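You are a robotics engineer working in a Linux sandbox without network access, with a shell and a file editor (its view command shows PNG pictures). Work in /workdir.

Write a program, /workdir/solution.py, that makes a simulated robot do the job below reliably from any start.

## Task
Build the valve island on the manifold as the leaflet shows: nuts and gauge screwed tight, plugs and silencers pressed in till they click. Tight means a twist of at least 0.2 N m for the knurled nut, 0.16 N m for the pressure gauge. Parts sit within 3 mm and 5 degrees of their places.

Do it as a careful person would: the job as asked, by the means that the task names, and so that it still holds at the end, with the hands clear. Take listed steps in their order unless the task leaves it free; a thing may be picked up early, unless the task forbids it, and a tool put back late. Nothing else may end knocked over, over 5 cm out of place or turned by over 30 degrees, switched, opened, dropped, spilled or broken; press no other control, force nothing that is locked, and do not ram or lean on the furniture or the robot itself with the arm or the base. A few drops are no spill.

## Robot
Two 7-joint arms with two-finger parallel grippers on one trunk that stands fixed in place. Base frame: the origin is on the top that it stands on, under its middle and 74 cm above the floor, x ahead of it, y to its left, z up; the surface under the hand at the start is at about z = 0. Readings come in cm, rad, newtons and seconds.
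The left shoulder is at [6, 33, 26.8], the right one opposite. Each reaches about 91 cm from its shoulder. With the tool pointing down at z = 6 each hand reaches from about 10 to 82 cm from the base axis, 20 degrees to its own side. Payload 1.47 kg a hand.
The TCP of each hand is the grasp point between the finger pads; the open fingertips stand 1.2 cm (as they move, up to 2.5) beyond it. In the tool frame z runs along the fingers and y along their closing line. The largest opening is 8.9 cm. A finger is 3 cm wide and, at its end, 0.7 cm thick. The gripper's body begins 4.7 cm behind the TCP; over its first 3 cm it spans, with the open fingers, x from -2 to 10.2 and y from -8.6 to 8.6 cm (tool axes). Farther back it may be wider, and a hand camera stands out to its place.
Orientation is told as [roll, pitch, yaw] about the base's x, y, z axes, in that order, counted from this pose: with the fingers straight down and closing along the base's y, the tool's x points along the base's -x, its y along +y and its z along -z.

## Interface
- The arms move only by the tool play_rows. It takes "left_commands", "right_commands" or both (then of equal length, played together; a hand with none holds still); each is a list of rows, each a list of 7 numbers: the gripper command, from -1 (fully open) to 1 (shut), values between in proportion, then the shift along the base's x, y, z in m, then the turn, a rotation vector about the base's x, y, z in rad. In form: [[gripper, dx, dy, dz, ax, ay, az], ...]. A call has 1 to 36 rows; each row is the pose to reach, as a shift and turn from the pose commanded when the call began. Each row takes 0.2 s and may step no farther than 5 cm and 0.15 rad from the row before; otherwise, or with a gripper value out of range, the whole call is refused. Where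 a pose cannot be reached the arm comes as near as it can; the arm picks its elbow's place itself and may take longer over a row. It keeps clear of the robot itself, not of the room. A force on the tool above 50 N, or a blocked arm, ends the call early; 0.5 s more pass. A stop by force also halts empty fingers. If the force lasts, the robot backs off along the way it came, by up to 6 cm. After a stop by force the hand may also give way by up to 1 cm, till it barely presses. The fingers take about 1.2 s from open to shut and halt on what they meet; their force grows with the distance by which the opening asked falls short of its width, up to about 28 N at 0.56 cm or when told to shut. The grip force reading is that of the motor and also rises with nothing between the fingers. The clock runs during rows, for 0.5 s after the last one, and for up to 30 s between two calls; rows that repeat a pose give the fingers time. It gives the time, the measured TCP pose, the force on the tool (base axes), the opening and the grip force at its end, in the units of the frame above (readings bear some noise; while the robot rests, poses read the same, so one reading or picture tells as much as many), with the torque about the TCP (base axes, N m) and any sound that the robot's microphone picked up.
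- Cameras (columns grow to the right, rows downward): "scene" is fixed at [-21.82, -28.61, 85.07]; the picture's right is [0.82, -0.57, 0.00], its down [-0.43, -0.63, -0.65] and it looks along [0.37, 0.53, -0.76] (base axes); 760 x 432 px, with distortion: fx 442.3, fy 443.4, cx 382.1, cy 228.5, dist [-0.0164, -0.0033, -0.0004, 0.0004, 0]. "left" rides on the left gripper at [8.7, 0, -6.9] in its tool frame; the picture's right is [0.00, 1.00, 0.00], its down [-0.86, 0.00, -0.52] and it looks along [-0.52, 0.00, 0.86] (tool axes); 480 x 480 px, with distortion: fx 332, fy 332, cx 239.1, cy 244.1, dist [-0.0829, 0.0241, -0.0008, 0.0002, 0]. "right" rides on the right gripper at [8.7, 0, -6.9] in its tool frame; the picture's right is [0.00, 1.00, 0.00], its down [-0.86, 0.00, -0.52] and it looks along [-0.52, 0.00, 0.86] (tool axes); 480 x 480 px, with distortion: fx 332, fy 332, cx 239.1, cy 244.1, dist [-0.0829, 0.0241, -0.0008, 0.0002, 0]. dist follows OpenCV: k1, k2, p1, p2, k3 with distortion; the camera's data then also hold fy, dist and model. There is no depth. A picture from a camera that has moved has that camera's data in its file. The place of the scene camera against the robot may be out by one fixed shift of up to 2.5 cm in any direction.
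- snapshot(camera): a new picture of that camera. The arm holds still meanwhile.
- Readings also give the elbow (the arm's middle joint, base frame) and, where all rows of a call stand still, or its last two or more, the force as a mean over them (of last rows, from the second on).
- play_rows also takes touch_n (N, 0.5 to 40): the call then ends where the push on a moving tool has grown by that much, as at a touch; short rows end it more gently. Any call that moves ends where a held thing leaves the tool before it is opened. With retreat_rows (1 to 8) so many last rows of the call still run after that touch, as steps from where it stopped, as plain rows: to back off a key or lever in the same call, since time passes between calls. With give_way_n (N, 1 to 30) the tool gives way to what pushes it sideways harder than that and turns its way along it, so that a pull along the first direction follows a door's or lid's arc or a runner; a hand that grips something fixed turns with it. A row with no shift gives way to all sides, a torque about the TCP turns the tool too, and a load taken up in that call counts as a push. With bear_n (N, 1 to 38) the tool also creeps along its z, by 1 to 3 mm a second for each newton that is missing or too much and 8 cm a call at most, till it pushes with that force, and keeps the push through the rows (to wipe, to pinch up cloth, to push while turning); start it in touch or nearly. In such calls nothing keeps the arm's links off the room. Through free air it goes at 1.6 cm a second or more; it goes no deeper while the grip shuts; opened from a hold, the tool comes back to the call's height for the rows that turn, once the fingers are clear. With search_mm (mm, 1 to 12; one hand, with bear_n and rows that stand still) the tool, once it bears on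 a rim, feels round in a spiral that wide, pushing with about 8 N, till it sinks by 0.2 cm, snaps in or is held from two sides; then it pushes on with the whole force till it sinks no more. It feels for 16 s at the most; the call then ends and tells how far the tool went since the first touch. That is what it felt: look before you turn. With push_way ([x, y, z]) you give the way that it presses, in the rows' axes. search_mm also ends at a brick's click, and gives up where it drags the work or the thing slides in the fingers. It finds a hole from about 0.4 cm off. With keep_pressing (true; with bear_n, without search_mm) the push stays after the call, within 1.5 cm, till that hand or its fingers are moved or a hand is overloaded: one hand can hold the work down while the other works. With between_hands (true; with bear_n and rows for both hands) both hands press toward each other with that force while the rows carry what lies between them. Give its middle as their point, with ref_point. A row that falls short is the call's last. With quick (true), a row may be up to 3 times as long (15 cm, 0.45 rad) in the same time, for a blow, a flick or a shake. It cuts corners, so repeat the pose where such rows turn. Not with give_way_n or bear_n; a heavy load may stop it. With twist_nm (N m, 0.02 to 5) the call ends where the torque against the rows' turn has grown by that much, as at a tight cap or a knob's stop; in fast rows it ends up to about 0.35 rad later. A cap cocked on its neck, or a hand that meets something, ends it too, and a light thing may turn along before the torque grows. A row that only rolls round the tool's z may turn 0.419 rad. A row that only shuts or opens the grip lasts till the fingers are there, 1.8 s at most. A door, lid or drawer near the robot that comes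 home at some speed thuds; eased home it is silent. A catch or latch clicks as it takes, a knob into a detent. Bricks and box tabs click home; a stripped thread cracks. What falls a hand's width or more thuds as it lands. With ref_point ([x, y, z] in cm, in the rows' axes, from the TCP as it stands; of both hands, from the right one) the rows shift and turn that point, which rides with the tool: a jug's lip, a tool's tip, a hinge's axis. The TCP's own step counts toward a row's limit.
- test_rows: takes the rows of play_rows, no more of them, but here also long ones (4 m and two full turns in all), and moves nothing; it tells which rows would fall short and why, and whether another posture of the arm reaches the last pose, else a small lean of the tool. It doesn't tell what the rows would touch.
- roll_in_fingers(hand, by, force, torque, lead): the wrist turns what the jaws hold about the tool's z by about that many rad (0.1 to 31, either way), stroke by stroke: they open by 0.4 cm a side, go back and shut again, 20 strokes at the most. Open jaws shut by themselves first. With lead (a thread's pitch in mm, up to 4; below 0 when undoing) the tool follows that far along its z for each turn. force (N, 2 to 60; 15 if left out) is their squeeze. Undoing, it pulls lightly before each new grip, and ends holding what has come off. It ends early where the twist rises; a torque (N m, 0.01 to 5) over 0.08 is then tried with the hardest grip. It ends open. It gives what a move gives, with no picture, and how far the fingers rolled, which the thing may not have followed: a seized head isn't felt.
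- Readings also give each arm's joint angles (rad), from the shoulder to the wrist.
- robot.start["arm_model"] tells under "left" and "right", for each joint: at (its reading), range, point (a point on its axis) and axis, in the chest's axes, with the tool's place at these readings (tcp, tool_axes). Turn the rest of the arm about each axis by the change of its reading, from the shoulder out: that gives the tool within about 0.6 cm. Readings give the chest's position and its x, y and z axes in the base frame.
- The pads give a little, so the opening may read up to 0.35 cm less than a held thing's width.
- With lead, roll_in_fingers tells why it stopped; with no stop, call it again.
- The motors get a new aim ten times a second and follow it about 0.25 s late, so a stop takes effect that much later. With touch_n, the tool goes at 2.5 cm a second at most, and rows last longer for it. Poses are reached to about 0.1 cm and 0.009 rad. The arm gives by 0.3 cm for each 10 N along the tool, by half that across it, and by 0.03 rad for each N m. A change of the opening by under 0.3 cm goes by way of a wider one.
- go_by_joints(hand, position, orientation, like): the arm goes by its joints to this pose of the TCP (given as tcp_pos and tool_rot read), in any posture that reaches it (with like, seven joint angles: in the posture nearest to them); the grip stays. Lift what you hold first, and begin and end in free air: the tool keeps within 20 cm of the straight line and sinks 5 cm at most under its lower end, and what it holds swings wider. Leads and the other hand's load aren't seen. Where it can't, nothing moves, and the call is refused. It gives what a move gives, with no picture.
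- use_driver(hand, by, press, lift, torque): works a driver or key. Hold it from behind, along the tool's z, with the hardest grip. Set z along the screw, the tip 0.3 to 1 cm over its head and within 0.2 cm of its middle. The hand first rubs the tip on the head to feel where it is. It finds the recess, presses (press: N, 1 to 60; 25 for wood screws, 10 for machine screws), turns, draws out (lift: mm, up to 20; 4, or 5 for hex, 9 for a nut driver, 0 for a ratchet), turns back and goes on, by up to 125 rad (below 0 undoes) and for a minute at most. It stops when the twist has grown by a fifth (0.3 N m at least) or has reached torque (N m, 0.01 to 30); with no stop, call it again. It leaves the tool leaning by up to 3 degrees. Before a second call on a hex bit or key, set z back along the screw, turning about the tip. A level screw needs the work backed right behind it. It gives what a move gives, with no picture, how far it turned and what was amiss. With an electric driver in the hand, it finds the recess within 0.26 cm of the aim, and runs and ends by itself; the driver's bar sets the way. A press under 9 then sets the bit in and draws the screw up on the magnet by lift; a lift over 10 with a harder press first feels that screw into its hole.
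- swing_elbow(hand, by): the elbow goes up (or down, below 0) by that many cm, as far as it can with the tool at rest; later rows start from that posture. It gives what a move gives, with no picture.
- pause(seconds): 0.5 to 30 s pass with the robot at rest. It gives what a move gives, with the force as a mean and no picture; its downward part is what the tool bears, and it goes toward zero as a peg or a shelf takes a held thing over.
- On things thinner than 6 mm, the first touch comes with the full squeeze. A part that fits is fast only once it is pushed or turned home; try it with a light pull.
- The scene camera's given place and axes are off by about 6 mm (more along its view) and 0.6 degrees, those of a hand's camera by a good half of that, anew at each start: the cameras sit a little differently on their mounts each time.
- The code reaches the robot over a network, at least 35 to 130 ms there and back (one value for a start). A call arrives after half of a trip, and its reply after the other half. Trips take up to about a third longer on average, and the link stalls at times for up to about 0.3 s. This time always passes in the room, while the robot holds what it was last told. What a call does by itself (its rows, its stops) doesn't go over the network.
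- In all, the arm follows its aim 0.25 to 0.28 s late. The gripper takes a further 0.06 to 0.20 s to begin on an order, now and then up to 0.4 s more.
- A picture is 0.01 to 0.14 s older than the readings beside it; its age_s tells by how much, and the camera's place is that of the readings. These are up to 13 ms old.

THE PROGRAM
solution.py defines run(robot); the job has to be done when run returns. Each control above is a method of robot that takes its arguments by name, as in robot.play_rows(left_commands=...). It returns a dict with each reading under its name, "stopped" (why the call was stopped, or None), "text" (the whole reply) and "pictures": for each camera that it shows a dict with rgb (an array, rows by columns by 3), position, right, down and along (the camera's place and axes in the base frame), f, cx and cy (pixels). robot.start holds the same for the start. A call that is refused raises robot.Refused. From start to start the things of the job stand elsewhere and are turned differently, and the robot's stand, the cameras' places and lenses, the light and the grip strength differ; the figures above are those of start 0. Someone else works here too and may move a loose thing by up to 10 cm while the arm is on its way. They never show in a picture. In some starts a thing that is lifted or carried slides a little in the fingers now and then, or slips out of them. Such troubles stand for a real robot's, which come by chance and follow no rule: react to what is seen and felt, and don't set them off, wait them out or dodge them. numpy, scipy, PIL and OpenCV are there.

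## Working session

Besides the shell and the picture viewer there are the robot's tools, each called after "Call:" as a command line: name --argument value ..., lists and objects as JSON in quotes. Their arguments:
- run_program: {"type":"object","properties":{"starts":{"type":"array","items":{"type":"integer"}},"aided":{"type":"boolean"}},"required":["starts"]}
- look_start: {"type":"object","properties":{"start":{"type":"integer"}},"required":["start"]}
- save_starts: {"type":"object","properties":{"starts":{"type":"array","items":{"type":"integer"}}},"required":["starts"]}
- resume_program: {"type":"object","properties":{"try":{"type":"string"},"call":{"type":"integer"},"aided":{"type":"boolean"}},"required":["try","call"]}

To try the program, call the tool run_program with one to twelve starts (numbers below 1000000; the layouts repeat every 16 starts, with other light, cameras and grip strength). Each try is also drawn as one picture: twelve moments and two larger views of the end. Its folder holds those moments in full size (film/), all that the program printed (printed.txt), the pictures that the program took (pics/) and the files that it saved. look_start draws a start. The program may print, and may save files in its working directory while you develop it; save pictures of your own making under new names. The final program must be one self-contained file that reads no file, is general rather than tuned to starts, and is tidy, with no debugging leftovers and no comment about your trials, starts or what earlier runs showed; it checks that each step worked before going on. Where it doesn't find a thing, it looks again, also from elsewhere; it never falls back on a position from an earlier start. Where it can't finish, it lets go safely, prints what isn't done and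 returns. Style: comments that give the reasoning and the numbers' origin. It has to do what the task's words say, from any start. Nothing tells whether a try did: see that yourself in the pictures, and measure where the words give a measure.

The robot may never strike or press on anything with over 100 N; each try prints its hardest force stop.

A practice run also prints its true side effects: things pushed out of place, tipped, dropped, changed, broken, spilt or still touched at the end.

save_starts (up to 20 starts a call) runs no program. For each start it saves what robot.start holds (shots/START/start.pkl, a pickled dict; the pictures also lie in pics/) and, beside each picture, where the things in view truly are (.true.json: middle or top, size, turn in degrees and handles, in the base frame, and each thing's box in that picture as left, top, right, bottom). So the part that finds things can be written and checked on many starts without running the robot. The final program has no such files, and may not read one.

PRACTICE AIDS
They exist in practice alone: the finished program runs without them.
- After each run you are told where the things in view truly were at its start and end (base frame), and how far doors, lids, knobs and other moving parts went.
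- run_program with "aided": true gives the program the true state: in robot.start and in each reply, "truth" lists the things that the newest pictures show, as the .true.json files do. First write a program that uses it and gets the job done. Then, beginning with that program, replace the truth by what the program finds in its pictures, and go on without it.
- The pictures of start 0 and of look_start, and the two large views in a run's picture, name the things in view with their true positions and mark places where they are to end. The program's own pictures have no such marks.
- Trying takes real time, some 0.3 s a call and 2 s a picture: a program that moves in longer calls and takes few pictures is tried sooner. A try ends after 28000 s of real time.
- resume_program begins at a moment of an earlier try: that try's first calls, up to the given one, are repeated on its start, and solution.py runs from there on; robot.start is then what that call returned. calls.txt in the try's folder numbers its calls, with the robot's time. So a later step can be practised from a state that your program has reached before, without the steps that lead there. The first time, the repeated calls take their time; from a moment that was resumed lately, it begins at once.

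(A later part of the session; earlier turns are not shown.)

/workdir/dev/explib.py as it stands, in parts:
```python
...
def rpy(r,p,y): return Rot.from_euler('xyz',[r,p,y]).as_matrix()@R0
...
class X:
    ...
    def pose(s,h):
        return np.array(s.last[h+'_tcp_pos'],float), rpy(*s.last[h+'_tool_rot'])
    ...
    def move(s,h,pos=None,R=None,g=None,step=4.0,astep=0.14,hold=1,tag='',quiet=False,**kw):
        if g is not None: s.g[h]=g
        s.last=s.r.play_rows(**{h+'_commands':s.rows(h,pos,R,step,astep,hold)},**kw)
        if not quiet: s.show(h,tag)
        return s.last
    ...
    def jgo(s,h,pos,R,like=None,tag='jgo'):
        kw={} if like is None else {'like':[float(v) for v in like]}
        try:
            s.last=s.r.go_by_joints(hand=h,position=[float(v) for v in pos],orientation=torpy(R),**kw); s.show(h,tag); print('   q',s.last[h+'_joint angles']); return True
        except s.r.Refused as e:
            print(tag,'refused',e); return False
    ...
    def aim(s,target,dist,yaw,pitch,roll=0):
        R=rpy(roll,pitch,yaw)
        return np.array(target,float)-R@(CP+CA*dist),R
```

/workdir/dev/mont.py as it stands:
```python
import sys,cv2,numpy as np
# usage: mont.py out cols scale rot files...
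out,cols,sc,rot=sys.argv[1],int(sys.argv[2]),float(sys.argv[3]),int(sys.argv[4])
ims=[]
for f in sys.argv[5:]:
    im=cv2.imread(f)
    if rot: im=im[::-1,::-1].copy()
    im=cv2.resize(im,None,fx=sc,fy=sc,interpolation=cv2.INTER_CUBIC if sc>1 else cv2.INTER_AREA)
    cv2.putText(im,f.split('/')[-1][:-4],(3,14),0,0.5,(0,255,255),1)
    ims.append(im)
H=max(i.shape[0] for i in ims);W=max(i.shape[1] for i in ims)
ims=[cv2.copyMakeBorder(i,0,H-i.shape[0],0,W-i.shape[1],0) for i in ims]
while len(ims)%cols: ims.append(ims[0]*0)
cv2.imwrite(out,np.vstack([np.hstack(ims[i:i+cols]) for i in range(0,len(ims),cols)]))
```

```bash
cd /workdir; cat > dev/kin0.py <<'EOF'
import numpy as np, math
from scipy.spatial.transform import Rotation as Rot
def rod(a,t):
    x,y,z=a; c=math.cos(t); s=math.sin(t); C=1-c
    return np.array([[c+x*x*C,x*y*C-z*s,x*z*C+y*s],[y*x*C+z*s,c+y*y*C,y*z*C-x*s],[z*x*C-y*s,z*y*C+x*s,c+z*z*C]])
class Chain:
    def __init__(s,start,h):
        m=start['arm_model'][h]; c=np.array(start['chest position'])
        s.at=np.array(m['at']); s.rng=np.array(m['range']); s.P=np.array(m['point'])+c
        s.A=np.array(m['axis']); s.A/=np.linalg.norm(s.A,axis=1)[:,None]
        s.tcp=np.array(m['tcp'])+c; s.R=Rot.from_matrix(np.array(m['tool_axes']).T).as_matrix()
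    def fk(s,q):
        R=np.eye(3); t=np.zeros(3); P=[];A=[]
        for i in range(7):
            P.append(R@s.P[i]+t); A.append(R@s.A[i])
            Ri=rod(s.A[i],q[i]-s.at[i]); t=t+R@(s.P[i]-Ri@s.P[i]); R=R@Ri
        return R@s.tcp+t,R@s.R,np.array(P),np.array(A)
    def jac(s,q):
        p,R,P,A=s.fk(q); return p,R,np.vstack([np.cross(A,p-P).T,A.T])
    def ik(s,p,R,q,free=(0,1,3,4,5,6),it=60):
        q=np.array(q,float); free=list(free); W=np.array([1,1,1,20,20,20.])
        for _ in range(it):
            pp,RR,J=s.jac(q); e=np.r_[p-pp,Rot.from_matrix(R@RR.T).as_rotvec()]*W
            if np.abs(e).max()<1e-3: return q
            J=(J*W[:,None])[:,free]; d=J.T@np.linalg.solve(J@J.T+0.5*np.eye(6),e)
            q[free]+=d*min(1,0.5/np.abs(d).max())
        return None
    def solve(s,p,R,q3=0.):
        b=s.P[0]; az=math.atan2(p[1]-b[1],p[0]-b[0])
        q=np.array([az*np.sign(s.A[0,2])-q3*0.8,-0.3,q3,2.0,0,1.4,0.])
        pp,RR,P,A=s.fk(q)
        x=RR.T@R[:,0]; q[6]=math.atan2(x[1],x[0])*np.sign(A[6]@RR[:,2])
        q=s.ik(p,R,q)
        if q is None: return None
        q[6]=(q[6]+math.pi)%(2*math.pi)-math.pi
        return q
EOF
python3 - <<'EOF'
import sys; sys.path.insert(0,'dev')
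from kin0 import *
import pickle
np.set_printoptions(precision=3,suppress=True,linewidth=150)
s0=pickle.load(open('shots/0/start.pkl','rb'))
for h in ('left','right'):
    c=Chain(s0,h)
    print(h); p,R,P,A=c.fk(np.zeros(7)); print(p,R.ravel()); print(np.hstack([P,A]))
    for i in range(0,16,3):
        s=pickle.load(open(f'shots/{i}/start.pkl','rb'))
        p,R,P,A=c.fk(s['arm_model'][h]['at'])
        pic=s['pictures'][h]
        print(i,p-s[h+'_tcp_pos'],P[3]-s[h+'_elbow'],R.T@(pic['position']-p),R.T@pic['along'], Chain(s,h).fk(np.zeros(7))[0])
EOF
```

```text
left
[ -4.096  33.003 115.015] [-1.  0.  0. -0. -1.  0.  0.  0.  1.]
[[  6.     33.     26.79    0.      0.     -1.   ]
 [  6.     33.     26.79   -0.      1.      0.   ]
 [  6.002  33.003  56.092  -0.      0.     -1.   ]
 [ 11.256  33.001  56.091  -0.      1.     -0.   ]
 [  3.505  33.     90.335   0.     -0.     -1.   ]
 [  3.505  33.     90.335  -0.      1.     -0.   ]
 [ -4.096  33.004 100.035  -0.     -0.     -1.   ]]
0 [-0.03  0.03 -0.02] [0.26 0.12 0.08] [ 8.72  -0.001 -7.   ] [-0.517 -0.     0.856] [ -4.096  33.003 115.015]
3 [-0.001  0.026 -0.003] [ 0.078 -0.171  0.202] [ 8.5    0.055 -6.812] [-0.516  0.001  0.856] [ -4.104  33.011 115.022]
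6 [-0.007 -0.008  0.007] [ 0.005  0.099 -0.063] [ 8.703  0.083 -6.994] [-0.516  0.001  0.857] [ -4.101  32.998 115.02 ]
9 [ 0.026 -0.01  -0.021] [-0.034  0.053 -0.037] [ 8.676  0.046 -6.981] [-0.517 -0.     0.856] [ -4.092  32.994 115.049]
12 [ 0.003 -0.009 -0.009] [-0.279 -0.21  -0.064] [ 8.702  0.029 -6.979] [-0.516  0.     0.857] [ -4.081  33.011 115.032]
15 [ 0.003  0.008 -0.002] [-0.151 -0.076 -0.163] [ 8.741  0.013 -6.974] [-0.518  0.     0.856] [ -4.102  32.992 115.044]
right
[ -4.112 -32.999 115.018] [-1. -0. -0.  0. -1.  0. -0.  0.  1.]
[[  6.    -33.     26.79    0.      0.      1.   ]
 [  6.    -33.     26.79    0.      1.      0.   ]
 [  6.    -33.001  56.089  -0.     -0.      1.   ]
 [ 11.248 -33.006  56.092   0.      1.     -0.   ]
 [  3.494 -32.998  90.339  -0.      0.      1.   ]
 [  3.494 -32.998  90.339   0.      1.     -0.   ]
 [ -4.11  -33.    100.038  -0.      0.      1.   ]]
0 [ 0.    0.01 -0.02] [-0.08  0.02  0.03] [ 8.75  0.08 -6.91] [-0.517 -0.     0.856] [ -4.112 -32.999 115.018]
3 [-0.    -0.012  0.014] [-0.05  -0.096 -0.269] [ 8.579  0.043 -6.907] [-0.517  0.     0.856] [ -4.099 -32.983 115.022]
6 [-0.01  -0.02   0.017] [ 0.099  0.088 -0.05 ] [ 8.61   0.113 -6.904] [-0.515  0.001  0.857] [ -4.097 -32.999 115.03 ]
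9 [-0.048 -0.003 -0.013] [-0.219 -0.26  -0.263] [ 8.552  0.043 -6.933] [-0.518  0.     0.856] [ -4.081 -33.001 115.04 ]
12 [-0.002  0.006 -0.005] [ 0.064 -0.045 -0.242] [ 8.658  0.093 -6.926] [-0.516  0.     0.857] [ -4.086 -32.997 115.029]
15 [-0.033  0.006 -0.004] [ 0.132 -0.065 -0.043] [ 8.627  0.084 -6.824] [-0.518  0.001  0.856] [ -4.082 -33.014 115.04 ]
```

```bash
cd /workdir; cat > dev/mk.sh <<'EOF'
#!/bin/bash
cat /workdir/dev/kin0.py /workdir/dev/explib.py $1 > /workdir/solution.py
EOF
cat >> dev/explib.py <<'EOF'
    def go(s,h,p,R,q3=0.,tag='go'):
        if not hasattr(s,'ch'): s.ch={k:Chain(s.r.start,k) for k in ('left','right')}
        q=s.ch[h].solve(np.array(p,float),R,q3)
        if q is None: print('no ik',p); return False
        print('   want',np.round(q,3))
        return s.jgo(h,p,R,like=q,tag=tag)
    def snap(s,c,name=''):
        L=s.r.snapshot(camera=c)
        d={k:v for k,v in s.last.items() if k not in('text','pictures')}
        d.update(L); d['name']=name; d['cam']=c
        pickle.dump(d,open('s%03d_%s.pkl'%(s.n,name),'wb')); s.n+=1
        return L
    def home(s):
        for h,sg in (('left',1),('right',-1)):
            p,R=s.pose(h)
            if p[2]<36: s.move(h,[p[0],p[1],36],R)
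        todo=['left','right']
        todo.sort(key=lambda h:-abs(s.pose(h)[0][1]-(33 if h=='left' else -33)))
        for h in todo+todo:
            sg=1 if h=='left' else -1
            if np.linalg.norm(s.pose(h)[0]-[34,sg*36,40])>1: s.go(h,[34,sg*36,40],rpy(0,0,math.pi))
EOF
cat > dev/e3.py <<'EOF'
def run(robot):
    x=X(robot)
    x.home()
    for h,sg,ys in (('left',1,(52,28,6)),('right',-1,(44,25,6))):
        for y in ys:
            p,R=x.aim((27,sg*y,0),52,math.pi,0.35)
            if x.go(h,p,R): x.snap(h,'ov')
        x.go(h,[34,sg*36,40],rpy(0,0,math.pi))
    print(time.time()-x.t0)
EOF
dev/mk.sh dev/e3.py
```

```text
(no output)
```

Call:
run_program --starts '[0,1,5,7]' --aided true

```text
start 0: the program ran to its end; ended at 24 s after 17 calls; force stops 1, the hardest at 60 N; side effects: none; picture: runs/004_start0/film.png
truly, at the start (base frame, cm): blue lift valve middle [34.8, 36.2, 1.8], turned -104.0 degrees; black coil middle [31.2, 46.7, 1.4], turned 67.0 degrees; gold stroke valve middle [33.1, 24.6, 1.8], turned -4.0 degrees; black coil middle [40.6, 49.0, 1.4], turned -51.0 degrees; black coil middle [28.0, 65.0, 1.4], turned 53.0 degrees; knurled nut middle [26.2, -1.6, 2.8], turned -76.0 degrees; grey plug middle [8.9, 8.0, 1.6], turned -60.0 degrees; knurled nut middle [19.1, -5.4, 2.8], turned -67.0 degrees; grey plug middle [10.8, -18.4, 1.6], turned 100.0 degrees; knurled nut middle [21.7, -10.3, 2.8], turned -104.0 degrees; grey plug middle [29.0, 11.6, 1.6], turned 61.0 degrees; knurled nut middle [28.4, -10.9, 2.8], turned -122.0 degrees; grey plug middle [40.9, -6.0, 1.6], turned 156.0 degrees; white silencer middle [48.5, -7.5, 2.3], turned 4.0 degrees; white silencer middle [28.8, 26.0, 2.3], turned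 18.0 degrees; pressure gauge middle [36.5, 14.1, 2.0], turned 19.0 degrees
truly, at the end (base frame, cm): blue lift valve middle [34.8, 36.2, 1.8], turned -104.0 degrees; black coil middle [31.2, 46.7, 1.4], turned 67.0 degrees; gold stroke valve middle [33.1, 24.6, 1.8], turned -4.0 degrees; black coil middle [15.7, 49.9, 1.4], turned -26.0 degrees; black coil middle [40.6, 49.0, 1.4], turned -51.0 degrees; blue lift valve middle [6.8, 52.1, 1.8], turned -136.0 degrees; black coil middle [28.0, 65.0, 1.4], turned 53.0 degrees; knurled nut middle [26.2, -1.6, 2.8], turned -76.0 degrees; grey plug middle [8.9, 8.0, 1.6], turned -60.0 degrees; knurled nut middle [19.1, -5.4, 2.8], turned -67.0 degrees; grey plug middle [10.8, -18.4, 1.6], turned 100.0 degrees; knurled nut middle [21.7, -10.3, 2.8], turned -104.0 degrees; grey plug middle [29.0, 11.6, 1.6], turned 61.0 degrees; knurled nut middle [28.4, -10.9, 2.8], turned -122.0 degrees; grey plug middle [40.9, -6.0, 1.6], turned 156.0 degrees; white silencer middle [48.5, -7.5, 2.3], turned 4.0 degrees
, 0.1] T [0.01, 0.0, -0.01] op 8.9 gf 0.1 stop None 
   q [0.955, -0.517, 0.035, 2.068, -0.278, 1.4, 1.009]
   want [-0.107 -0.621  0.     2.096  0.     1.667 -0.107]
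go t 17.2 l [34.04, 35.96, 40.08] [0.002, 0.0, 3.14] F [0.2, 0.3, -0.2] T [0.02, 0.0, 0.0] op 8.9 gf 0.0 stop None 
   q [-0.099, -0.62, -0.003, 2.093, -0.002, 1.669, -0.105]
   want [-0.574 -0.902  0.     2.303  0.189  1.446 -0.569]
go t 18.7 r [32.16, -41.7, 41.32] [0.075, 0.296, -3.046] F [2.4, 2.7, 0.6] T [-0.24, 0.19, -0.09] op 8.84 gf 0.9 stop stopped (right hand): the force on the tool passed its limit at 60 N (the readings are from after the stop); the commanded pose is now the measured one ['stops so far: 1, the hardest at 60 N', 'stopped (right hand): the force on the tool passed its limit at 60 N (the readings are from after the stop); the commanded pose is now the measured one']
   q [-0.515, -0.894, 0.068, 2.293, 0.145, 1.449, -0.545]
   want [ 0.44  -0.951  0.     2.326 -0.148  1.449  0.435]
go t 20.6 r [32.16, -28.77, 41.28] [0.028, 0.327, -3.131] F [-0.3, 0.0, -0.4] T [0.03, 0.0, 0.02] op 8.0 gf 0.2 stop stopped (right hand): the arm was blocked (forearm on something outside); the commanded pose is now the measured one ['the right forearm leant on something, up to 68 N', 'hardest press of base, trunk or arm so far: 42 N', 'stops so far: 2, the hardest at 60 N', 'stopped (right hand): the arm was blocked (forearm on something outside); the commanded pose is now the measured one']
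   q [0.218, -0.941, 0.017, 2.325, -0.084, 1.445, 0.22]
   want [ 1.006 -0.513  0.     2.063 -0.298  1.406  1.028]
go t 22.4 r [32.19, -28.88, 41.39] [0.023, 0.328, 3.14] F [-0.3, 0.0, -0.1] T [0.01, 0.03, 0.01] op 8.0 gf 0.0 stop stopped (right hand): the arm was blocked (forearm on something outside); the commanded pose is now the measured one ['the right forearm leant on something, up to 50 N', 'hardest press of base, trunk or arm so far: 49 N', 'stops so far: 3, the hardest at 60 N', 'stopped (right hand): the arm was blocked (forearm on something outside); the commanded pose is now the measured one']
   q [0.154, -0.942, 0.044, 2.321, -0.049, 1.443, 0.19]
   want [-0.107 -0.621  0.     2.096 -0.     1.667 -0.107]
go t 23.7 r [34.0, -35.99, 40.02] [-0.003, 0.002, 3.141] F [0.6, 0.4, -0.2] T [0.0, 0.05, 0.01] op 8.0 gf 0.0 stop None ['hardest press of base, trunk or arm so far: 49 N', 'stops so far: 3, the hardest at 60 N']
   q [-0.101, -0.621, -0.005, 2.096, 0.0, 1.667, -0.105]
26.609906435012817

start 1: the program ran to its end; ended at 24 s after 17 calls; force stops 0; side effects: none; picture: runs/004_start1/film.png
truly, at the start (base frame, cm): blue lift valve middle [38.5, -16.0, 1.8], turned 159.0 degrees; black coil middle [35.6, 0.2, 1.4], turned -151.0 degrees; gold stroke valve middle [30.9, 23.5, 1.8], turned -88.0 degrees; black coil middle [42.1, 10.5, 1.4], turned -40.0 degrees; gold stroke valve middle [29.4, 32.8, 1.8], turned -37.0 degrees; black coil middle [49.3, 20.0, 1.4], turned 110.0 degrees; blue lift valve middle [8.8, -7.0, 1.8], turned 164.0 degrees; black coil middle [28.1, 11.4, 1.4], turned 107.0 degrees; knurled nut middle [35.7, -49.9, 2.8], turned -102.0 degrees; grey plug middle [20.1, -67.3, 1.6], turned 166.0 degrees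; knurled nut middle [24.2, -53.5, 2.8], turned -100.0 degrees; grey plug middle [18.6, -15.3, 1.1], turned -168.0 degrees; knurled nut middle [29.5, -55.1, 2.8], turned -113.0 degrees; grey plug middle [38.6, -39.8, 1.6], turned -21.0 degrees; knurled nut middle [35.3, -55.6, 2.8], turned -81.0 degrees; grey plug middle [41.0, -63.2, 1.6], turned -97.0 degrees
truly, at the end (base frame, cm): blue lift valve middle [38.5, -16.0, 1.8], turned 159.0 degrees; black coil middle [35.6, 0.2, 1.4], turned -151.0 degrees; gold stroke valve middle [30.9, 23.5, 1.8], turned -88.0 degrees; black coil middle [42.1, 10.5, 1.4], turned -40.0 degrees; gold stroke valve middle [29.4, 32.8, 1.8], turned -37.0 degrees; black coil middle [49.3, 20.0, 1.4], turned 110.0 degrees; blue lift valve middle [8.8, -7.0, 1.8], turned 164.0 degrees; black coil middle [28.1, 11.4, 1.4], turned 107.0 degrees; knurled nut middle [35.7, -49.9, 2.8], turned -102.0 degrees; grey plug middle [20.1, -67.3, 1.6], turned 166.0 degrees; knurled nut middle [24.2, -53.5, 2.8], turned -100.0 degrees; grey plug middle [18.6, -15.3, 1.1], turned -168.0 degrees; knurled nut middle [29.5, -55.1, 2.8], turned -113.0 degrees; grey plug middle [38.6, -39.8, 1.6], turned -21.0 degrees; knurled nut middle [35.3, -55.6, 2.8], turned -81.0 degrees; grey plug middle [41.0, -63.2, 1.6], turned -97.0 degrees
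3, -73.01, 35.97] [0.0, 0.0, 0.0] F [0.8, 0.0, -0.9] T [0.0, 0.01, -0.01] op 8.88 gf 0.0 stop None 
   want [-0.107 -0.622  0.     2.096 -0.     1.667 -0.107]
go t 3.7 r [34.02, -35.96, 39.99] [0.001, 0.003, -3.142] F [0.8, -0.2, 0.6] T [-0.02, -0.06, 0.0] op 8.88 gf 0.1 stop None 
   q [-0.099, -0.625, -0.002, 2.098, -0.003, 1.663, -0.101]
   want [-0.106 -0.622  0.     2.096 -0.     1.667 -0.107]
go t 6.8 l [34.0, 36.01, 40.0] [0.003, -0.002, 3.14] F [0.9, -0.1, 0.1] T [0.03, -0.01, 0.02] op 8.9 gf 0.0 stop None 
   q [-0.105, -0.62, -0.003, 2.094, 0.002, 1.669, -0.108]
   want [-0.839 -0.726  0.     2.208  0.261  1.426 -0.846]
go t 8.4 l [31.13, 52.04, 41.51] [0.004, 0.351, -3.142] F [-0.4, 0.7, -0.7] T [0.0, 0.0, 0.01] op 8.9 gf 0.1 stop None 
   q [-0.843, -0.724, 0.0, 2.206, 0.265, 1.428, -0.85]
   want [ 0.287 -0.988  0.     2.343 -0.098  1.45   0.282]
go t 10.4 l [31.11, 27.98, 41.51] [0.0, 0.351, -3.14] F [0.1, 0.8, 0.4] T [-0.03, 0.0, -0.03] op 8.9 gf 0.1 stop None 
   q [0.271, -0.988, 0.009, 2.344, -0.089, 1.449, 0.276]
   want [ 1.006 -0.513  0.     2.064 -0.298  1.406  1.028]
go t 12.8 l [31.15, 6.02, 41.53] [-0.005, 0.353, 3.14] F [-0.2, -0.9, -0.1] T [0.0, -0.08, 0.0] op 8.9 gf 0.1 stop None 
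   q [0.955, -0.511, 0.037, 2.063, -0.281, 1.403, 1.009]
   want [-0.106 -0.622  0.     2.096 -0.     1.667 -0.107]
go t 15.6 l [34.06, 36.01, 39.98] [0.0, 0.003, 3.142] F [0.1, 0.9, -0.3] T [0.0, 0.0, 0.0] op 8.9 gf 0.0 stop None 
   q [-0.099, -0.623, -0.005, 2.098, -0.002, 1.663, -0.103]
   want [-0.574 -0.902  0.     2.303  0.189  1.446 -0.57 ]
go t 16.9 r [31.11, -44.07, 41.53] [-0.003, 0.349, -3.142] F [0.1, -0.2, 0.0] T [0.02, 0.03, -0.02] op 8.88 gf 0.1 stop None 
   q [-0.545, -0.901, -0.017, 2.302, 0.173, 1.445, -0.555]
   want [ 0.44  -0.952  0.     2.327 -0.148  1.449  0.435]
go t 18.8 r [31.11, -25.0, 41.53] [-0.002, 0.353, 3.142] F [0.2, 0.6, -0.5] T [0.0, 0.0, 0.02] op 8.88 gf 0.0 stop None 
   q [0.456, -0.955, -0.007, 2.328, -0.157, 1.449, 0.443]
   want [ 1.006 -0.513  0.     2.064 -0.298  1.406  1.028]
go t 21.0 r [31.15, -6.08, 41.52] [-0.005, 0.351, 3.138] F [0.0, 0.2, 0.3] T [0.0, 0.03, -0.03] op 8.88 gf 0.0 stop None 
   q [0.956, -0.518, 0.031, 2.07, -0.278, 1.396, 1.011]
   want [-0.107 -0.622  0.     2.096 -0.     1.667 -0.107]
go t 23.8 r [34.02, -35.92, 40.01] [0.002, 0.0, 3.142] F [-0.5, 0.5, -0.2] T [0.01, 0.01, -0.01] op 8.88 gf 0.1 stop None 
   q [-0.098, -0.621, -0.003, 2.094, -0.003, 1.667, -0.099]
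26.885260343551636

start 5: the program ran to its end; ended at 23 s after 16 calls; force stops 1, the hardest at 58 N; side effects: none; picture: runs/004_start5/film.png
truly, at the start (base frame, cm): blue lift valve middle [40.2, 52.2, 1.8], turned -54.0 degrees; black coil middle [41.3, 40.9, 1.4], turned -14.0 degrees; gold stroke valve middle [11.4, 54.3, 1.8], turned -127.0 degrees; black coil middle [42.6, 26.0, 1.4], turned 62.0 degrees; gold stroke valve middle [62.6, 46.9, 1.8], turned -180.0 degrees; black coil middle [50.4, 64.1, 1.4], turned -58.0 degrees; blue lift valve middle [28.3, 70.1, 1.8], turned 153.0 degrees; black coil middle [19.3, 42.8, 1.4], turned 176.0 degrees; knurled nut middle [37.7, -2.2, 2.8], turned -91.0 degrees; grey plug middle [17.8, 30.2, 1.6], turned 49.0 degrees; knurled nut middle [36.6, -6.7, 2.8], turned -94.0 degrees; grey plug middle [28.4, -24.6, 1.6], turned -103.0 degrees; knurled nut middle [31.9, -6.2, 2.8], turned -109.0 degrees; grey plug middle [46.9, -20.4, 1.6], turned -119.0 degrees; knurled nut middle [35.6, -15.8, 2.8], turned -97.0 degrees; grey plug middle [22.5, -16.6, 1.1], turned -112.0 degrees
truly, at the end (base frame, cm): blue lift valve middle [40.2, 52.2, 1.8], turned -54.0 degrees; black coil middle [41.3, 40.9, 1.4], turned -14.0 degrees; gold stroke valve middle [11.4, 54.3, 1.8], turned -127.0 degrees; black coil middle [42.6, 26.0, 1.4], turned 62.0 degrees; gold stroke valve middle [62.6, 46.9, 1.8], turned -180.0 degrees; black coil middle [50.4, 64.1, 1.4], turned -58.0 degrees; black coil middle [19.3, 42.8, 1.4], turned 176.0 degrees; knurled nut middle [37.7, -2.2, 2.8], turned -91.0 degrees; grey plug middle [17.8, 30.2, 1.6], turned 49.0 degrees; knurled nut middle [36.6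, -6.7, 2.8], turned -94.0 degrees; grey plug middle [28.4, -24.6, 1.6], turned -103.0 degrees; knurled nut middle [31.9, -6.2, 2.8], turned -109.0 degrees; grey plug middle [46.9, -20.4, 1.6], turned -119.0 degrees; knurled nut middle [35.6, -15.8, 2.8], turned -97.0 degrees; grey plug middle [22.5, -16.6, 1.1], turned -112.0 degrees; white silencer middle [33.9, -24.1, 2.3], turned 10.0 degrees
41.51] [-0.003, 0.345, -3.14] F [0.2, -0.1, -0.7] T [-0.03, 0.02, 0.01] op 8.9 gf 0.0 stop None 
   q [0.951, -0.513, 0.037, 2.061, -0.276, 1.405, 1.007]
   want [-0.106 -0.621  0.     2.096 -0.     1.667 -0.106]
go t 15.8 l [34.08, 35.96, 40.0] [-0.003, 0.0, -3.138] F [-0.1, -0.3, -0.4] T [0.01, 0.0, 0.02] op 8.9 gf 0.1 stop None 
   q [-0.101, -0.62, -0.002, 2.094, -0.003, 1.667, -0.099]
   want [-0.574 -0.902  0.     2.303  0.189  1.445 -0.57 ]
go t 17.3 r [32.17, -41.64, 41.31] [0.068, 0.3, -3.052] F [2.3, 7.4, 3.4] T [-0.91, 0.19, 0.05] op 8.86 gf 1.1 stop stopped (right hand): the force on the tool passed its limit at 58 N (the readings are from after the stop); the commanded pose is now the measured one ['stops so far: 1, the hardest at 58 N', 'stopped (right hand): the force on the tool passed its limit at 58 N (the readings are from after the stop); the commanded pose is now the measured one']
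   q [-0.515, -0.894, 0.065, 2.295, 0.15, 1.449, -0.541]
   want [ 0.439 -0.952  0.     2.327 -0.147  1.448  0.433]
go t 20.5 r [32.18, -28.98, 41.34] [0.033, 0.326, 3.131] F [-0.1, -0.6, 0.8] T [-0.01, 0.02, 0.0] op 7.97 gf 0.0 stop stopped (right hand): the arm was blocked (forearm on something outside); the commanded pose is now the measured one ['the right forearm leant on something, up to 171 N', 'hardest press of base, trunk or arm so far: 150 N', 'stops so far: 2, the hardest at 58 N', 'stopped (right hand): the arm was blocked (forearm on something outside); the commanded pose is now the measured one']
   q [0.162, -0.939, 0.044, 2.321, -0.061, 1.447, 0.208]
   want [ 1.005 -0.514  0.     2.064 -0.298  1.405  1.027]
go t 21.7 r [32.82, -27.09, 41.63] [0.03, 0.325, 3.122] F [0.5, -1.1, 0.0] T [0.06, 0.02, -0.01] op 7.97 gf 0.0 stop stopped (right hand): the arm was blocked; the commanded pose is now the measured one ['the right forearm leant on something, up to 40 N', 'hardest press of base, trunk or arm so far: 150 N', 'stops so far: 3, the hardest at 58 N', 'stopped (right hand): the arm was blocked; the commanded pose is now the measured one']
   q [0.241, -0.895, 0.047, 2.292, -0.086, 1.442, 0.298]
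   want [-0.107 -0.621  0.     2.096 -0.     1.666 -0.107]
go t 23.0 r [34.03, -36.07, 39.98] [-0.002, 0.002, 3.139] F [0.2, -1.2, -0.1] T [0.01, -0.01, -0.01] op 7.97 gf 0.1 stop None ['hardest press of base, trunk or arm so far: 150 N', 'stops so far: 3, the hardest at 58 N']
   q [-0.103, -0.621, -0.005, 2.098, 0.0, 1.665, -0.105]
24.259696006774902

start 7: the program ran to its end; ended at 26 s after 17 calls; force stops 0; side effects: none; picture: runs/004_start7/film.png
truly, at the start (base frame, cm): blue lift valve middle [41.5, -7.0, 1.8], turned -66.0 degrees; black coil middle [39.1, 3.7, 1.4], turned -85.0 degrees; gold stroke valve middle [27.2, 21.2, 1.8], turned 27.0 degrees; black coil middle [21.0, 37.0, 1.4], turned -55.0 degrees; gold stroke valve middle [8.6, 7.9, 1.8], turned 122.0 degrees; black coil middle [42.0, 14.2, 1.4], turned 16.0 degrees; blue lift valve middle [11.6, 16.9, 1.8], turned -55.0 degrees; black coil middle [40.4, 27.7, 1.4], turned -1.0 degrees; knurled nut middle [24.2, -35.7, 2.8], turned -87.0 degrees; grey plug middle [42.5, -50.4, 1.6], turned -84.0 degrees; knurled nut middle [24.2, -46.8, 2.8], turned -91.0 degrees; grey plug middle [32.8, -58.7, 1.8], turned 171.0 degrees; knurled nut middle [29.5, -43.7, 2.8], turned -116.0 degrees; knurled nut middle [35.8, -49.1, 2.8], turned -58.0 degrees; grey plug middle [33.9, -27.5, 1.6], turned -63.0 degrees; white silencer middle [31.3, -32.1, 2.3], turned -150.0 degrees
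truly, at the end (base frame, cm): blue lift valve middle [41.5, -7.0, 1.8], turned -66.0 degrees; black coil middle [39.1, 3.7, 1.4], turned -85.0 degrees; gold stroke valve middle [27.2, 21.2, 1.8], turned 27.0 degrees; black coil middle [21.0, 37.0, 1.4], turned -55.0 degrees; gold stroke valve middle [8.6, 7.9, 1.8], turned 122.0 degrees; black coil middle [42.0, 14.2, 1.4], turned 16.0 degrees; blue lift valve middle [11.6, 16.9, 1.8], turned -55.0 degrees; black coil middle [40.4, 27.7, 1.4], turned -1.0 degrees; knurled nut middle [24.2, -35.7, 2.8], turned -87.0 degrees; grey plug middle [42.5, -50.4, 1.6], turned -84.0 degrees; knurled nut middle [24.2, -46.8, 2.8], turned -91.0 degrees; grey plug middle [32.8, -58.7, 1.8], turned 171.0 degrees; knurled nut middle [29.5, -43.7, 2.8], turned -116.0 degrees; grey plug middle [15.1, -49.0, 1.6], turned 130.0 degrees; knurled nut middle [35.8, -49.1, 2.8], turned -58.0 degrees; grey plug middle [33.9, -27.5, 1.6], turned -63.0 degrees
106]
   want [-0.107 -0.621  0.     2.096  0.     1.667 -0.107]
go t 8.3 r [34.0, -36.01, 39.92] [0.002, -0.002, 3.142] F [0.7, 0.3, -0.1] T [0.03, 0.05, 0.02] op 8.89 gf 0.1 stop None ['head pan, tilt: [-0.073, 1.155]']
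   q [-0.099, -0.621, -0.003, 2.098, -0.003, 1.667, -0.103]
   want [-0.839 -0.726  0.     2.207  0.261  1.426 -0.846]
go t 9.9 l [31.12, 52.02, 41.58] [0.003, 0.351, -3.138] F [0.0, -0.6, 0.0] T [-0.03, -0.02, -0.01] op 8.86 gf 0.1 stop None ['head pan, tilt: [-0.073, 1.155]']
   q [-0.843, -0.724, 0.002, 2.204, 0.264, 1.429, -0.846]
   want [ 0.286 -0.987  0.     2.343 -0.097  1.449  0.281]
go t 12.0 l [31.08, 27.96, 41.49] [-0.002, 0.352, 3.14] F [0.0, -0.7, 0.0] T [0.0, 0.03, 0.02] op 8.86 gf 0.0 stop None ['head pan, tilt: [-0.073, 1.155]']
   q [0.271, -0.99, 0.009, 2.346, -0.089, 1.449, 0.271]
   want [ 1.005 -0.513  0.     2.063 -0.298  1.406  1.027]
go t 14.4 l [31.16, 6.01, 41.5] [-0.002, 0.348, -3.142] F [1.2, -0.7, -0.4] T [-0.01, -0.01, -0.04] op 8.86 gf 0.1 stop None ['head pan, tilt: [-0.073, 1.155]']
   q [0.953, -0.513, 0.035, 2.063, -0.274, 1.401, 1.007]
   want [-0.107 -0.621  0.     2.096  0.     1.667 -0.107]
go t 17.2 l [33.98, 35.98, 40.05] [0.002, -0.002, -3.14] F [0.7, 0.0, 1.2] T [0.0, -0.03, 0.01] op 8.86 gf 0.0 stop None ['head pan, tilt: [-0.073, 1.155]']
   q [-0.101, -0.62, -0.003, 2.093, 0.0, 1.67, -0.103]
   want [-0.574 -0.902  0.     2.304  0.189  1.445 -0.569]
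go t 18.5 r [31.14, -44.01, 41.49] [-0.002, 0.349, -3.138] F [-0.1, -0.4, -0.7] T [0.02, 0.01, 0.0] op 8.89 gf 0.0 stop None ['head pan, tilt: [-0.073, 1.155]']
   q [-0.539, -0.901, -0.017, 2.304, 0.171, 1.443, -0.553]
   want [ 0.44  -0.951  0.     2.327 -0.148  1.448  0.434]
go t 20.5 r [31.14, -24.97, 41.53] [0.004, 0.351, -3.14] F [-0.1, 0.1, -0.4] T [-0.02, -0.02, 0.01] op 8.89 gf 0.0 stop None ['head pan, tilt: [-0.073, 1.155]']
   q [0.454, -0.949, -0.003, 2.325, -0.157, 1.452, 0.445]
   want [ 1.005 -0.513  0.     2.064 -0.298  1.405  1.027]
go t 22.7 r [31.17, -6.1, 41.52] [0.002, 0.347, 3.14] F [-0.1, -0.1, 0.4] T [0.02, 0.01, 0.01] op 8.89 gf 0.0 stop None ['head pan, tilt: [-0.073, 1.155]']
   q [0.956, -0.513, 0.033, 2.063, -0.278, 1.405, 1.009]
   want [-0.107 -0.621  0.     2.096  0.     1.667 -0.107]
go t 25.5 r [34.02, -35.92, 39.96] [0.002, 0.002, 3.138] F [-0.2, -0.1, -0.5] T [0.01, -0.02, 0.0] op 8.89 gf 0.0 stop None ['head pan, tilt: [-0.073, 1.155]']
   q [-0.103, -0.623, 0.0, 2.098, -0.002, 1.665, -0.099]
26.28360390663147
```

```bash
cd /workdir; ls runs; cut -c1-200 runs/*7_start7/printed.txt; tail -qn1 runs/00[4-7]*/printed.txt
```

```text
002_start0
003_start0
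004_start0
004_start1
004_start5
004_start7
26.609906435012817
26.885260343551636
24.259696006774902
26.28360390663147cut: 'runs/*7_start7/printed.txt': No such file or directory
```

```bash
cd /workdir; python3 dev/mont.py /tmp/a.png 3 1 0 runs/004_start5/pics/0[0-9][1-9]_*.png runs/004_start5/pics/0[1-9]0_*.png $(ls runs/004_start5/film/* | tail -2 | head -1) ; ls runs/004_start5/film runs/004_start5/pics
```

```text
runs/004_start5/film:
00_0s.png
01_0s.png
02_7s.png
03_7s.png
04_7s.png
05_13s.png
06_13s.png
07_21s.png
08_21s.png
09_21s.png
10_23s.png
11_23s.png

runs/004_start5/pics:
000_left.json
000_left.png
000_right.json
000_right.png
000_scene.json
000_scene.png
005_left.json
005_left.png
007_left.json
007_left.png
010_left.json
010_left.png
013_right.json
013_right.png
016_right.json
016_right.png
018_right.json
018_right.png
```

View /workdir/runs/004_start5/film.png

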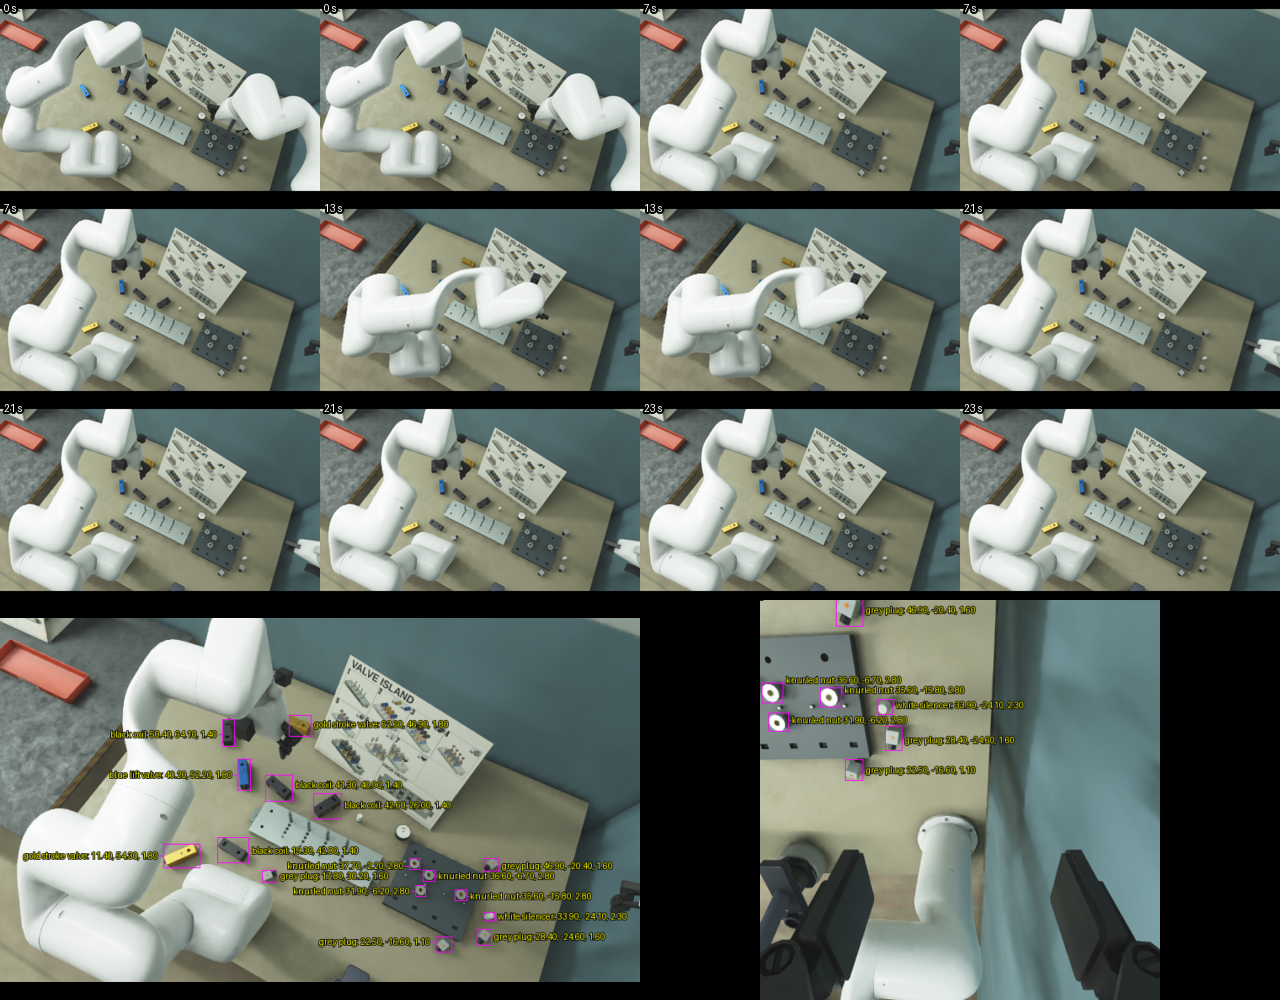

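```bash
cd /workdir; cat > dev/vis0.py <<'EOF'
import numpy as np, cv2, pickle, glob
class Cam:
    def __init__(s,p):
        s.rgb=p['rgb']; s.pos=np.array(p['position'],float)
        R=np.array([p['right'],p['down'],p['along']],float).T
        u,_,v=np.linalg.svd(R); s.R=u@v
        s.fx=p['f']; s.fy=p.get('fy',p['f']); s.cx=p['cx']; s.cy=p['cy']; s.dist=np.array(p.get('dist',np.zeros(5)),float)
    def proj(s,P):
        c=(np.asarray(P,float)-s.pos)@s.R; z=np.maximum(c[...,2],1e-3)
        x=c[...,0]/z; y=c[...,1]/z; r=np.minimum(x*x+y*y,2.0); k1,k2,p1,p2,k3=s.dist
        g=1+r*(k1+r*(k2+r*k3))
        return np.stack([s.cx+s.fx*(x*g+2*p1*x*y+p2*(r+2*x*x)),s.cy+s.fy*(y*g+p1*(r+2*y*y)+2*p2*x*y)],-1)
    def ray(s,uv):
        uv=np.asarray(uv,float); K=np.array([[s.fx,0,s.cx],[0,s.fy,s.cy],[0,0,1]])
        n=cv2.undistortPointsIter(uv.reshape(-1,1,2),K,s.dist,None,None,(3,30,1e-9)).reshape(uv.shape)
        return np.concatenate([n,np.ones(uv.shape[:-1]+(1,))],-1)@s.R.T
    def plane(s,uv,z):
        d=s.ray(uv); return s.pos+d*((z-s.pos[2])/d[...,2])[...,None]
    def ortho(s,x0,x1,y0,y1,z,res):
        X,Y=np.meshgrid(np.arange(x1,x0,-res),np.arange(y1,y0,-res),indexing='ij')
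        uv=s.proj(np.stack([X,Y,np.full_like(X,z)],-1)).astype(np.float32)
        return cv2.remap(s.rgb,uv[...,0],uv[...,1],cv2.INTER_LINEAR),uv
EOF
python3 - <<'EOF'
import sys; sys.path.insert(0,'dev')
from vis0 import *
ims=[]
for i in range(16):
    s=pickle.load(open(f'shots/{i}/start.pkl','rb'))
    c=Cam(s['pictures']['scene']); print(i,c.pos,s.get('head pan, tilt'))
    im,uv=c.ortho(-20,90,-110,110,0,0.45)
    im=im[...,::-1].copy()
    for y in range(-100,101,20):
        u=int((110-y)/0.45); cv2.line(im,(u,0),(u,6),(0,0,255)); cv2.putText(im,str(y),(u-10,18),0,0.35,(0,255,255))
    for x in range(0,81,20):
        v=int((90-x)/0.45); cv2.line(im,(0,v),(6,v),(0,0,255)); cv2.putText(im,str(x),(8,v+4),0,0.35,(0,255,255))
    cv2.putText(im,str(i),(5,235),0,0.7,(0,0,255),2)
    ims.append(im)
ims+= [ims[0]*0]*2
cv2.imwrite('/tmp/a.png',np.vstack([np.hstack(ims[3*i:3*i+3]) for i in range(6)]))
EOF
```

```text
0 [-21.82 -28.61  85.07] None
1 [-17.61 -47.25 147.21] None
2 [ -1.89 -48.71 114.08] None
3 [ -8.61 111.84  38.42] None
4 [  4.65 -43.61 117.55] None
5 [  0.87   6.33 108.44] None
6 [ -6.76  -9.07 115.16] None
7 [-8.85 -0.53 75.65] [-0.073, 1.155]
8 [-28.87  47.81  80.05] None
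9 [-8.42 -1.16 76.03] [-0.152, 1.105]
10 [ -9.67  -0.32 120.13] None
11 [ -0.46   0.42 115.46] None
12 [18.52 85.03 39.48] None
13 [ -4.07 -22.84  98.08] None
14 [  4.71  25.19 109.79] None
15 [-44.3  -66.95  82.16] None
```

View /tmp/a.png

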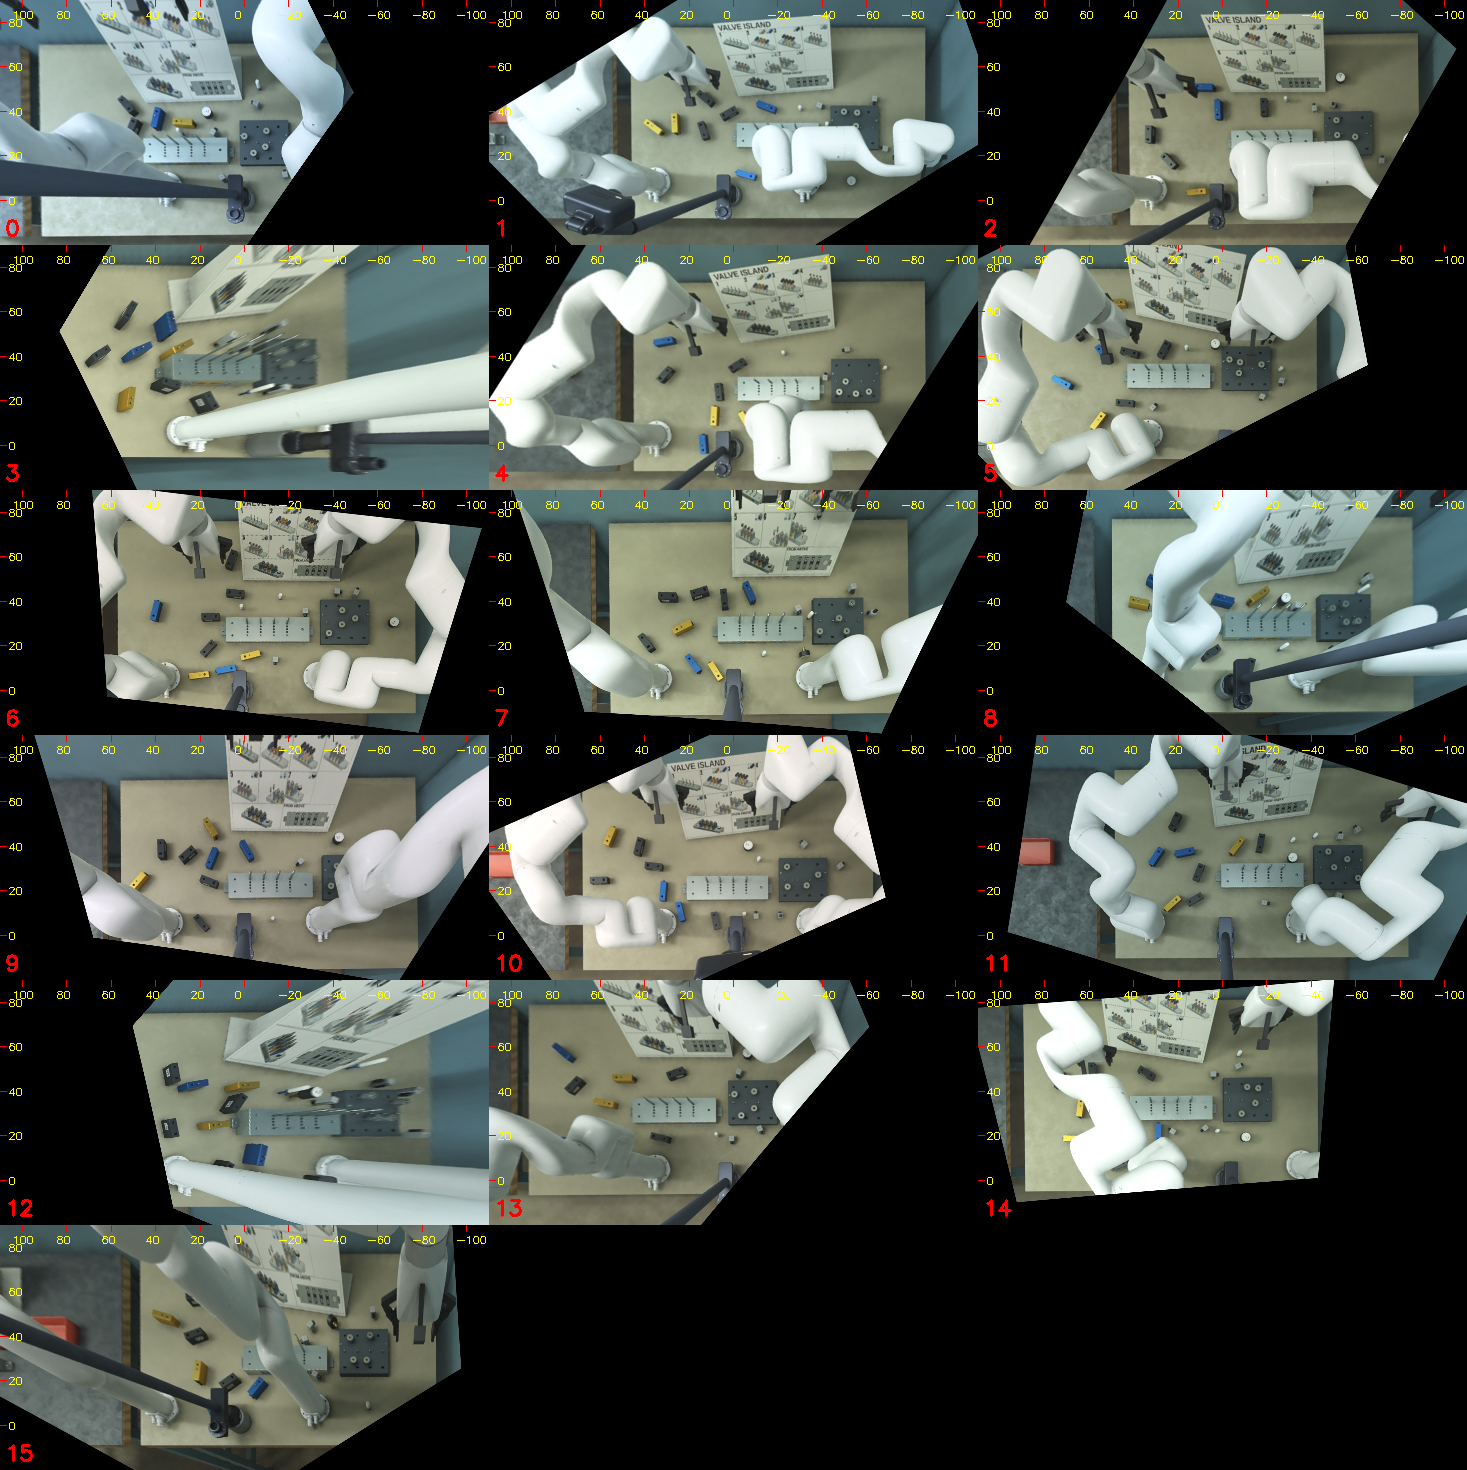

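```bash
cd /workdir; cat > dev/links.py <<'EOF'
import sys; sys.path.insert(0,'/workdir/dev')
from vis0 import *; from kin0 import *
def frames(c,q):
    R=np.eye(3); t=np.zeros(3); out=[(R,t)]
    for i in range(7):
        Ri=rod(c.A[i],q[i]-c.at[i]); t=t+R@(c.P[i]-Ri@c.P[i]); R=R@Ri; out.append((R,t))
    return out
# link index, a, b, radius in zero config relative to the arm's foot
CAPS=[(0,(0,0,0),(0,0,15),5.0),
(1,(0,0,15),(0,0,26.7),4.9),
(2,(0,0,26.7),(0,7,26.7),4.8),(2,(0,7,26.7),(0,5.5,35),4.6),(2,(0,5.5,35),(0,0,43),4.6),
(3,(0,0,44),(5.25,0,56),4.5),
(4,(5.25,0,56),(5.25,7,56),4.3),(4,(5.25,7,56),(1,5,64),4.2),(4,(1,5,64),(-2.5,0,71),4.2),
(5,(-2.5,0,72),(-2.5,0,76),4.0),(5,(-2.5,0,76),(-2.5,-5.5,84),3.0),(5,(-2.5,-5.5,84),(-2.5,-5.5,90.3),3.5),
(6,(-2.5,-4,90.3),(-2.5,2,90.3),4),(6,(-2.5,0,90.3),(-10.1,0,90.3),4),(6,(-10.1,0,88),(-10.1,0,97),4),
(7,(-10.1,0,97),(-10.1,0,107),4.0)]
def caps(c,q,CAPS=CAPS,mir=1):
    F0=frames(c,np.zeros(7)); F=frames(c,q); foot=c.P[0]*[1,1,0]; out=[]
    for i,a,b,r in CAPS:
        pts=[]
        for p in (a,b):
            p=np.array(p,float)*[1,mir,1]+foot; p=F0[i][0].T@(p-F0[i][1]); pts.append(F[i][0]@p+F[i][1])
        out.append((pts[0],pts[1],r))
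    return out
def draw(im,cam,cs,sc=1,col=(0,0,255)):
    m=np.zeros(im.shape[:2],np.uint8)
    rng=np.random.default_rng(0); S=rng.normal(size=(400,3)); S/=np.linalg.norm(S,axis=1)[:,None]
    for a,b,r in cs:
        P=np.vstack([a+S*r,b+S*r])
        if ((P-cam.pos)@cam.R[:,2]).min()<3: continue
        cv2.fillConvexPoly(m,cv2.convexHull((cam.proj(P)*sc).astype(np.int32)),255)
    cn,_=cv2.findContours(m,cv2.RETR_LIST,cv2.CHAIN_APPROX_NONE); cv2.drawContours(im,cn,-1,col,1)
if __name__=='__main__':
    ims=[]
    for i in map(int,sys.argv[1:]):
        s=pickle.load(open(f'/workdir/shots/{i}/start.pkl','rb')); cam=Cam(s['pictures']['scene']); im=cam.rgb[...,::-1].copy()
        for h in ('left','right'):
            c=Chain(s,h); draw(im,cam,caps(c,c.at))
        ims.append(im)
    cv2.imwrite('/tmp/a.png',np.vstack([np.hstack(ims[2*i:2*i+2]) for i in range(len(ims)//2)]))
EOF
python3 dev/links.py 1 5 11 12 13 15
```

```text
(no output)
```

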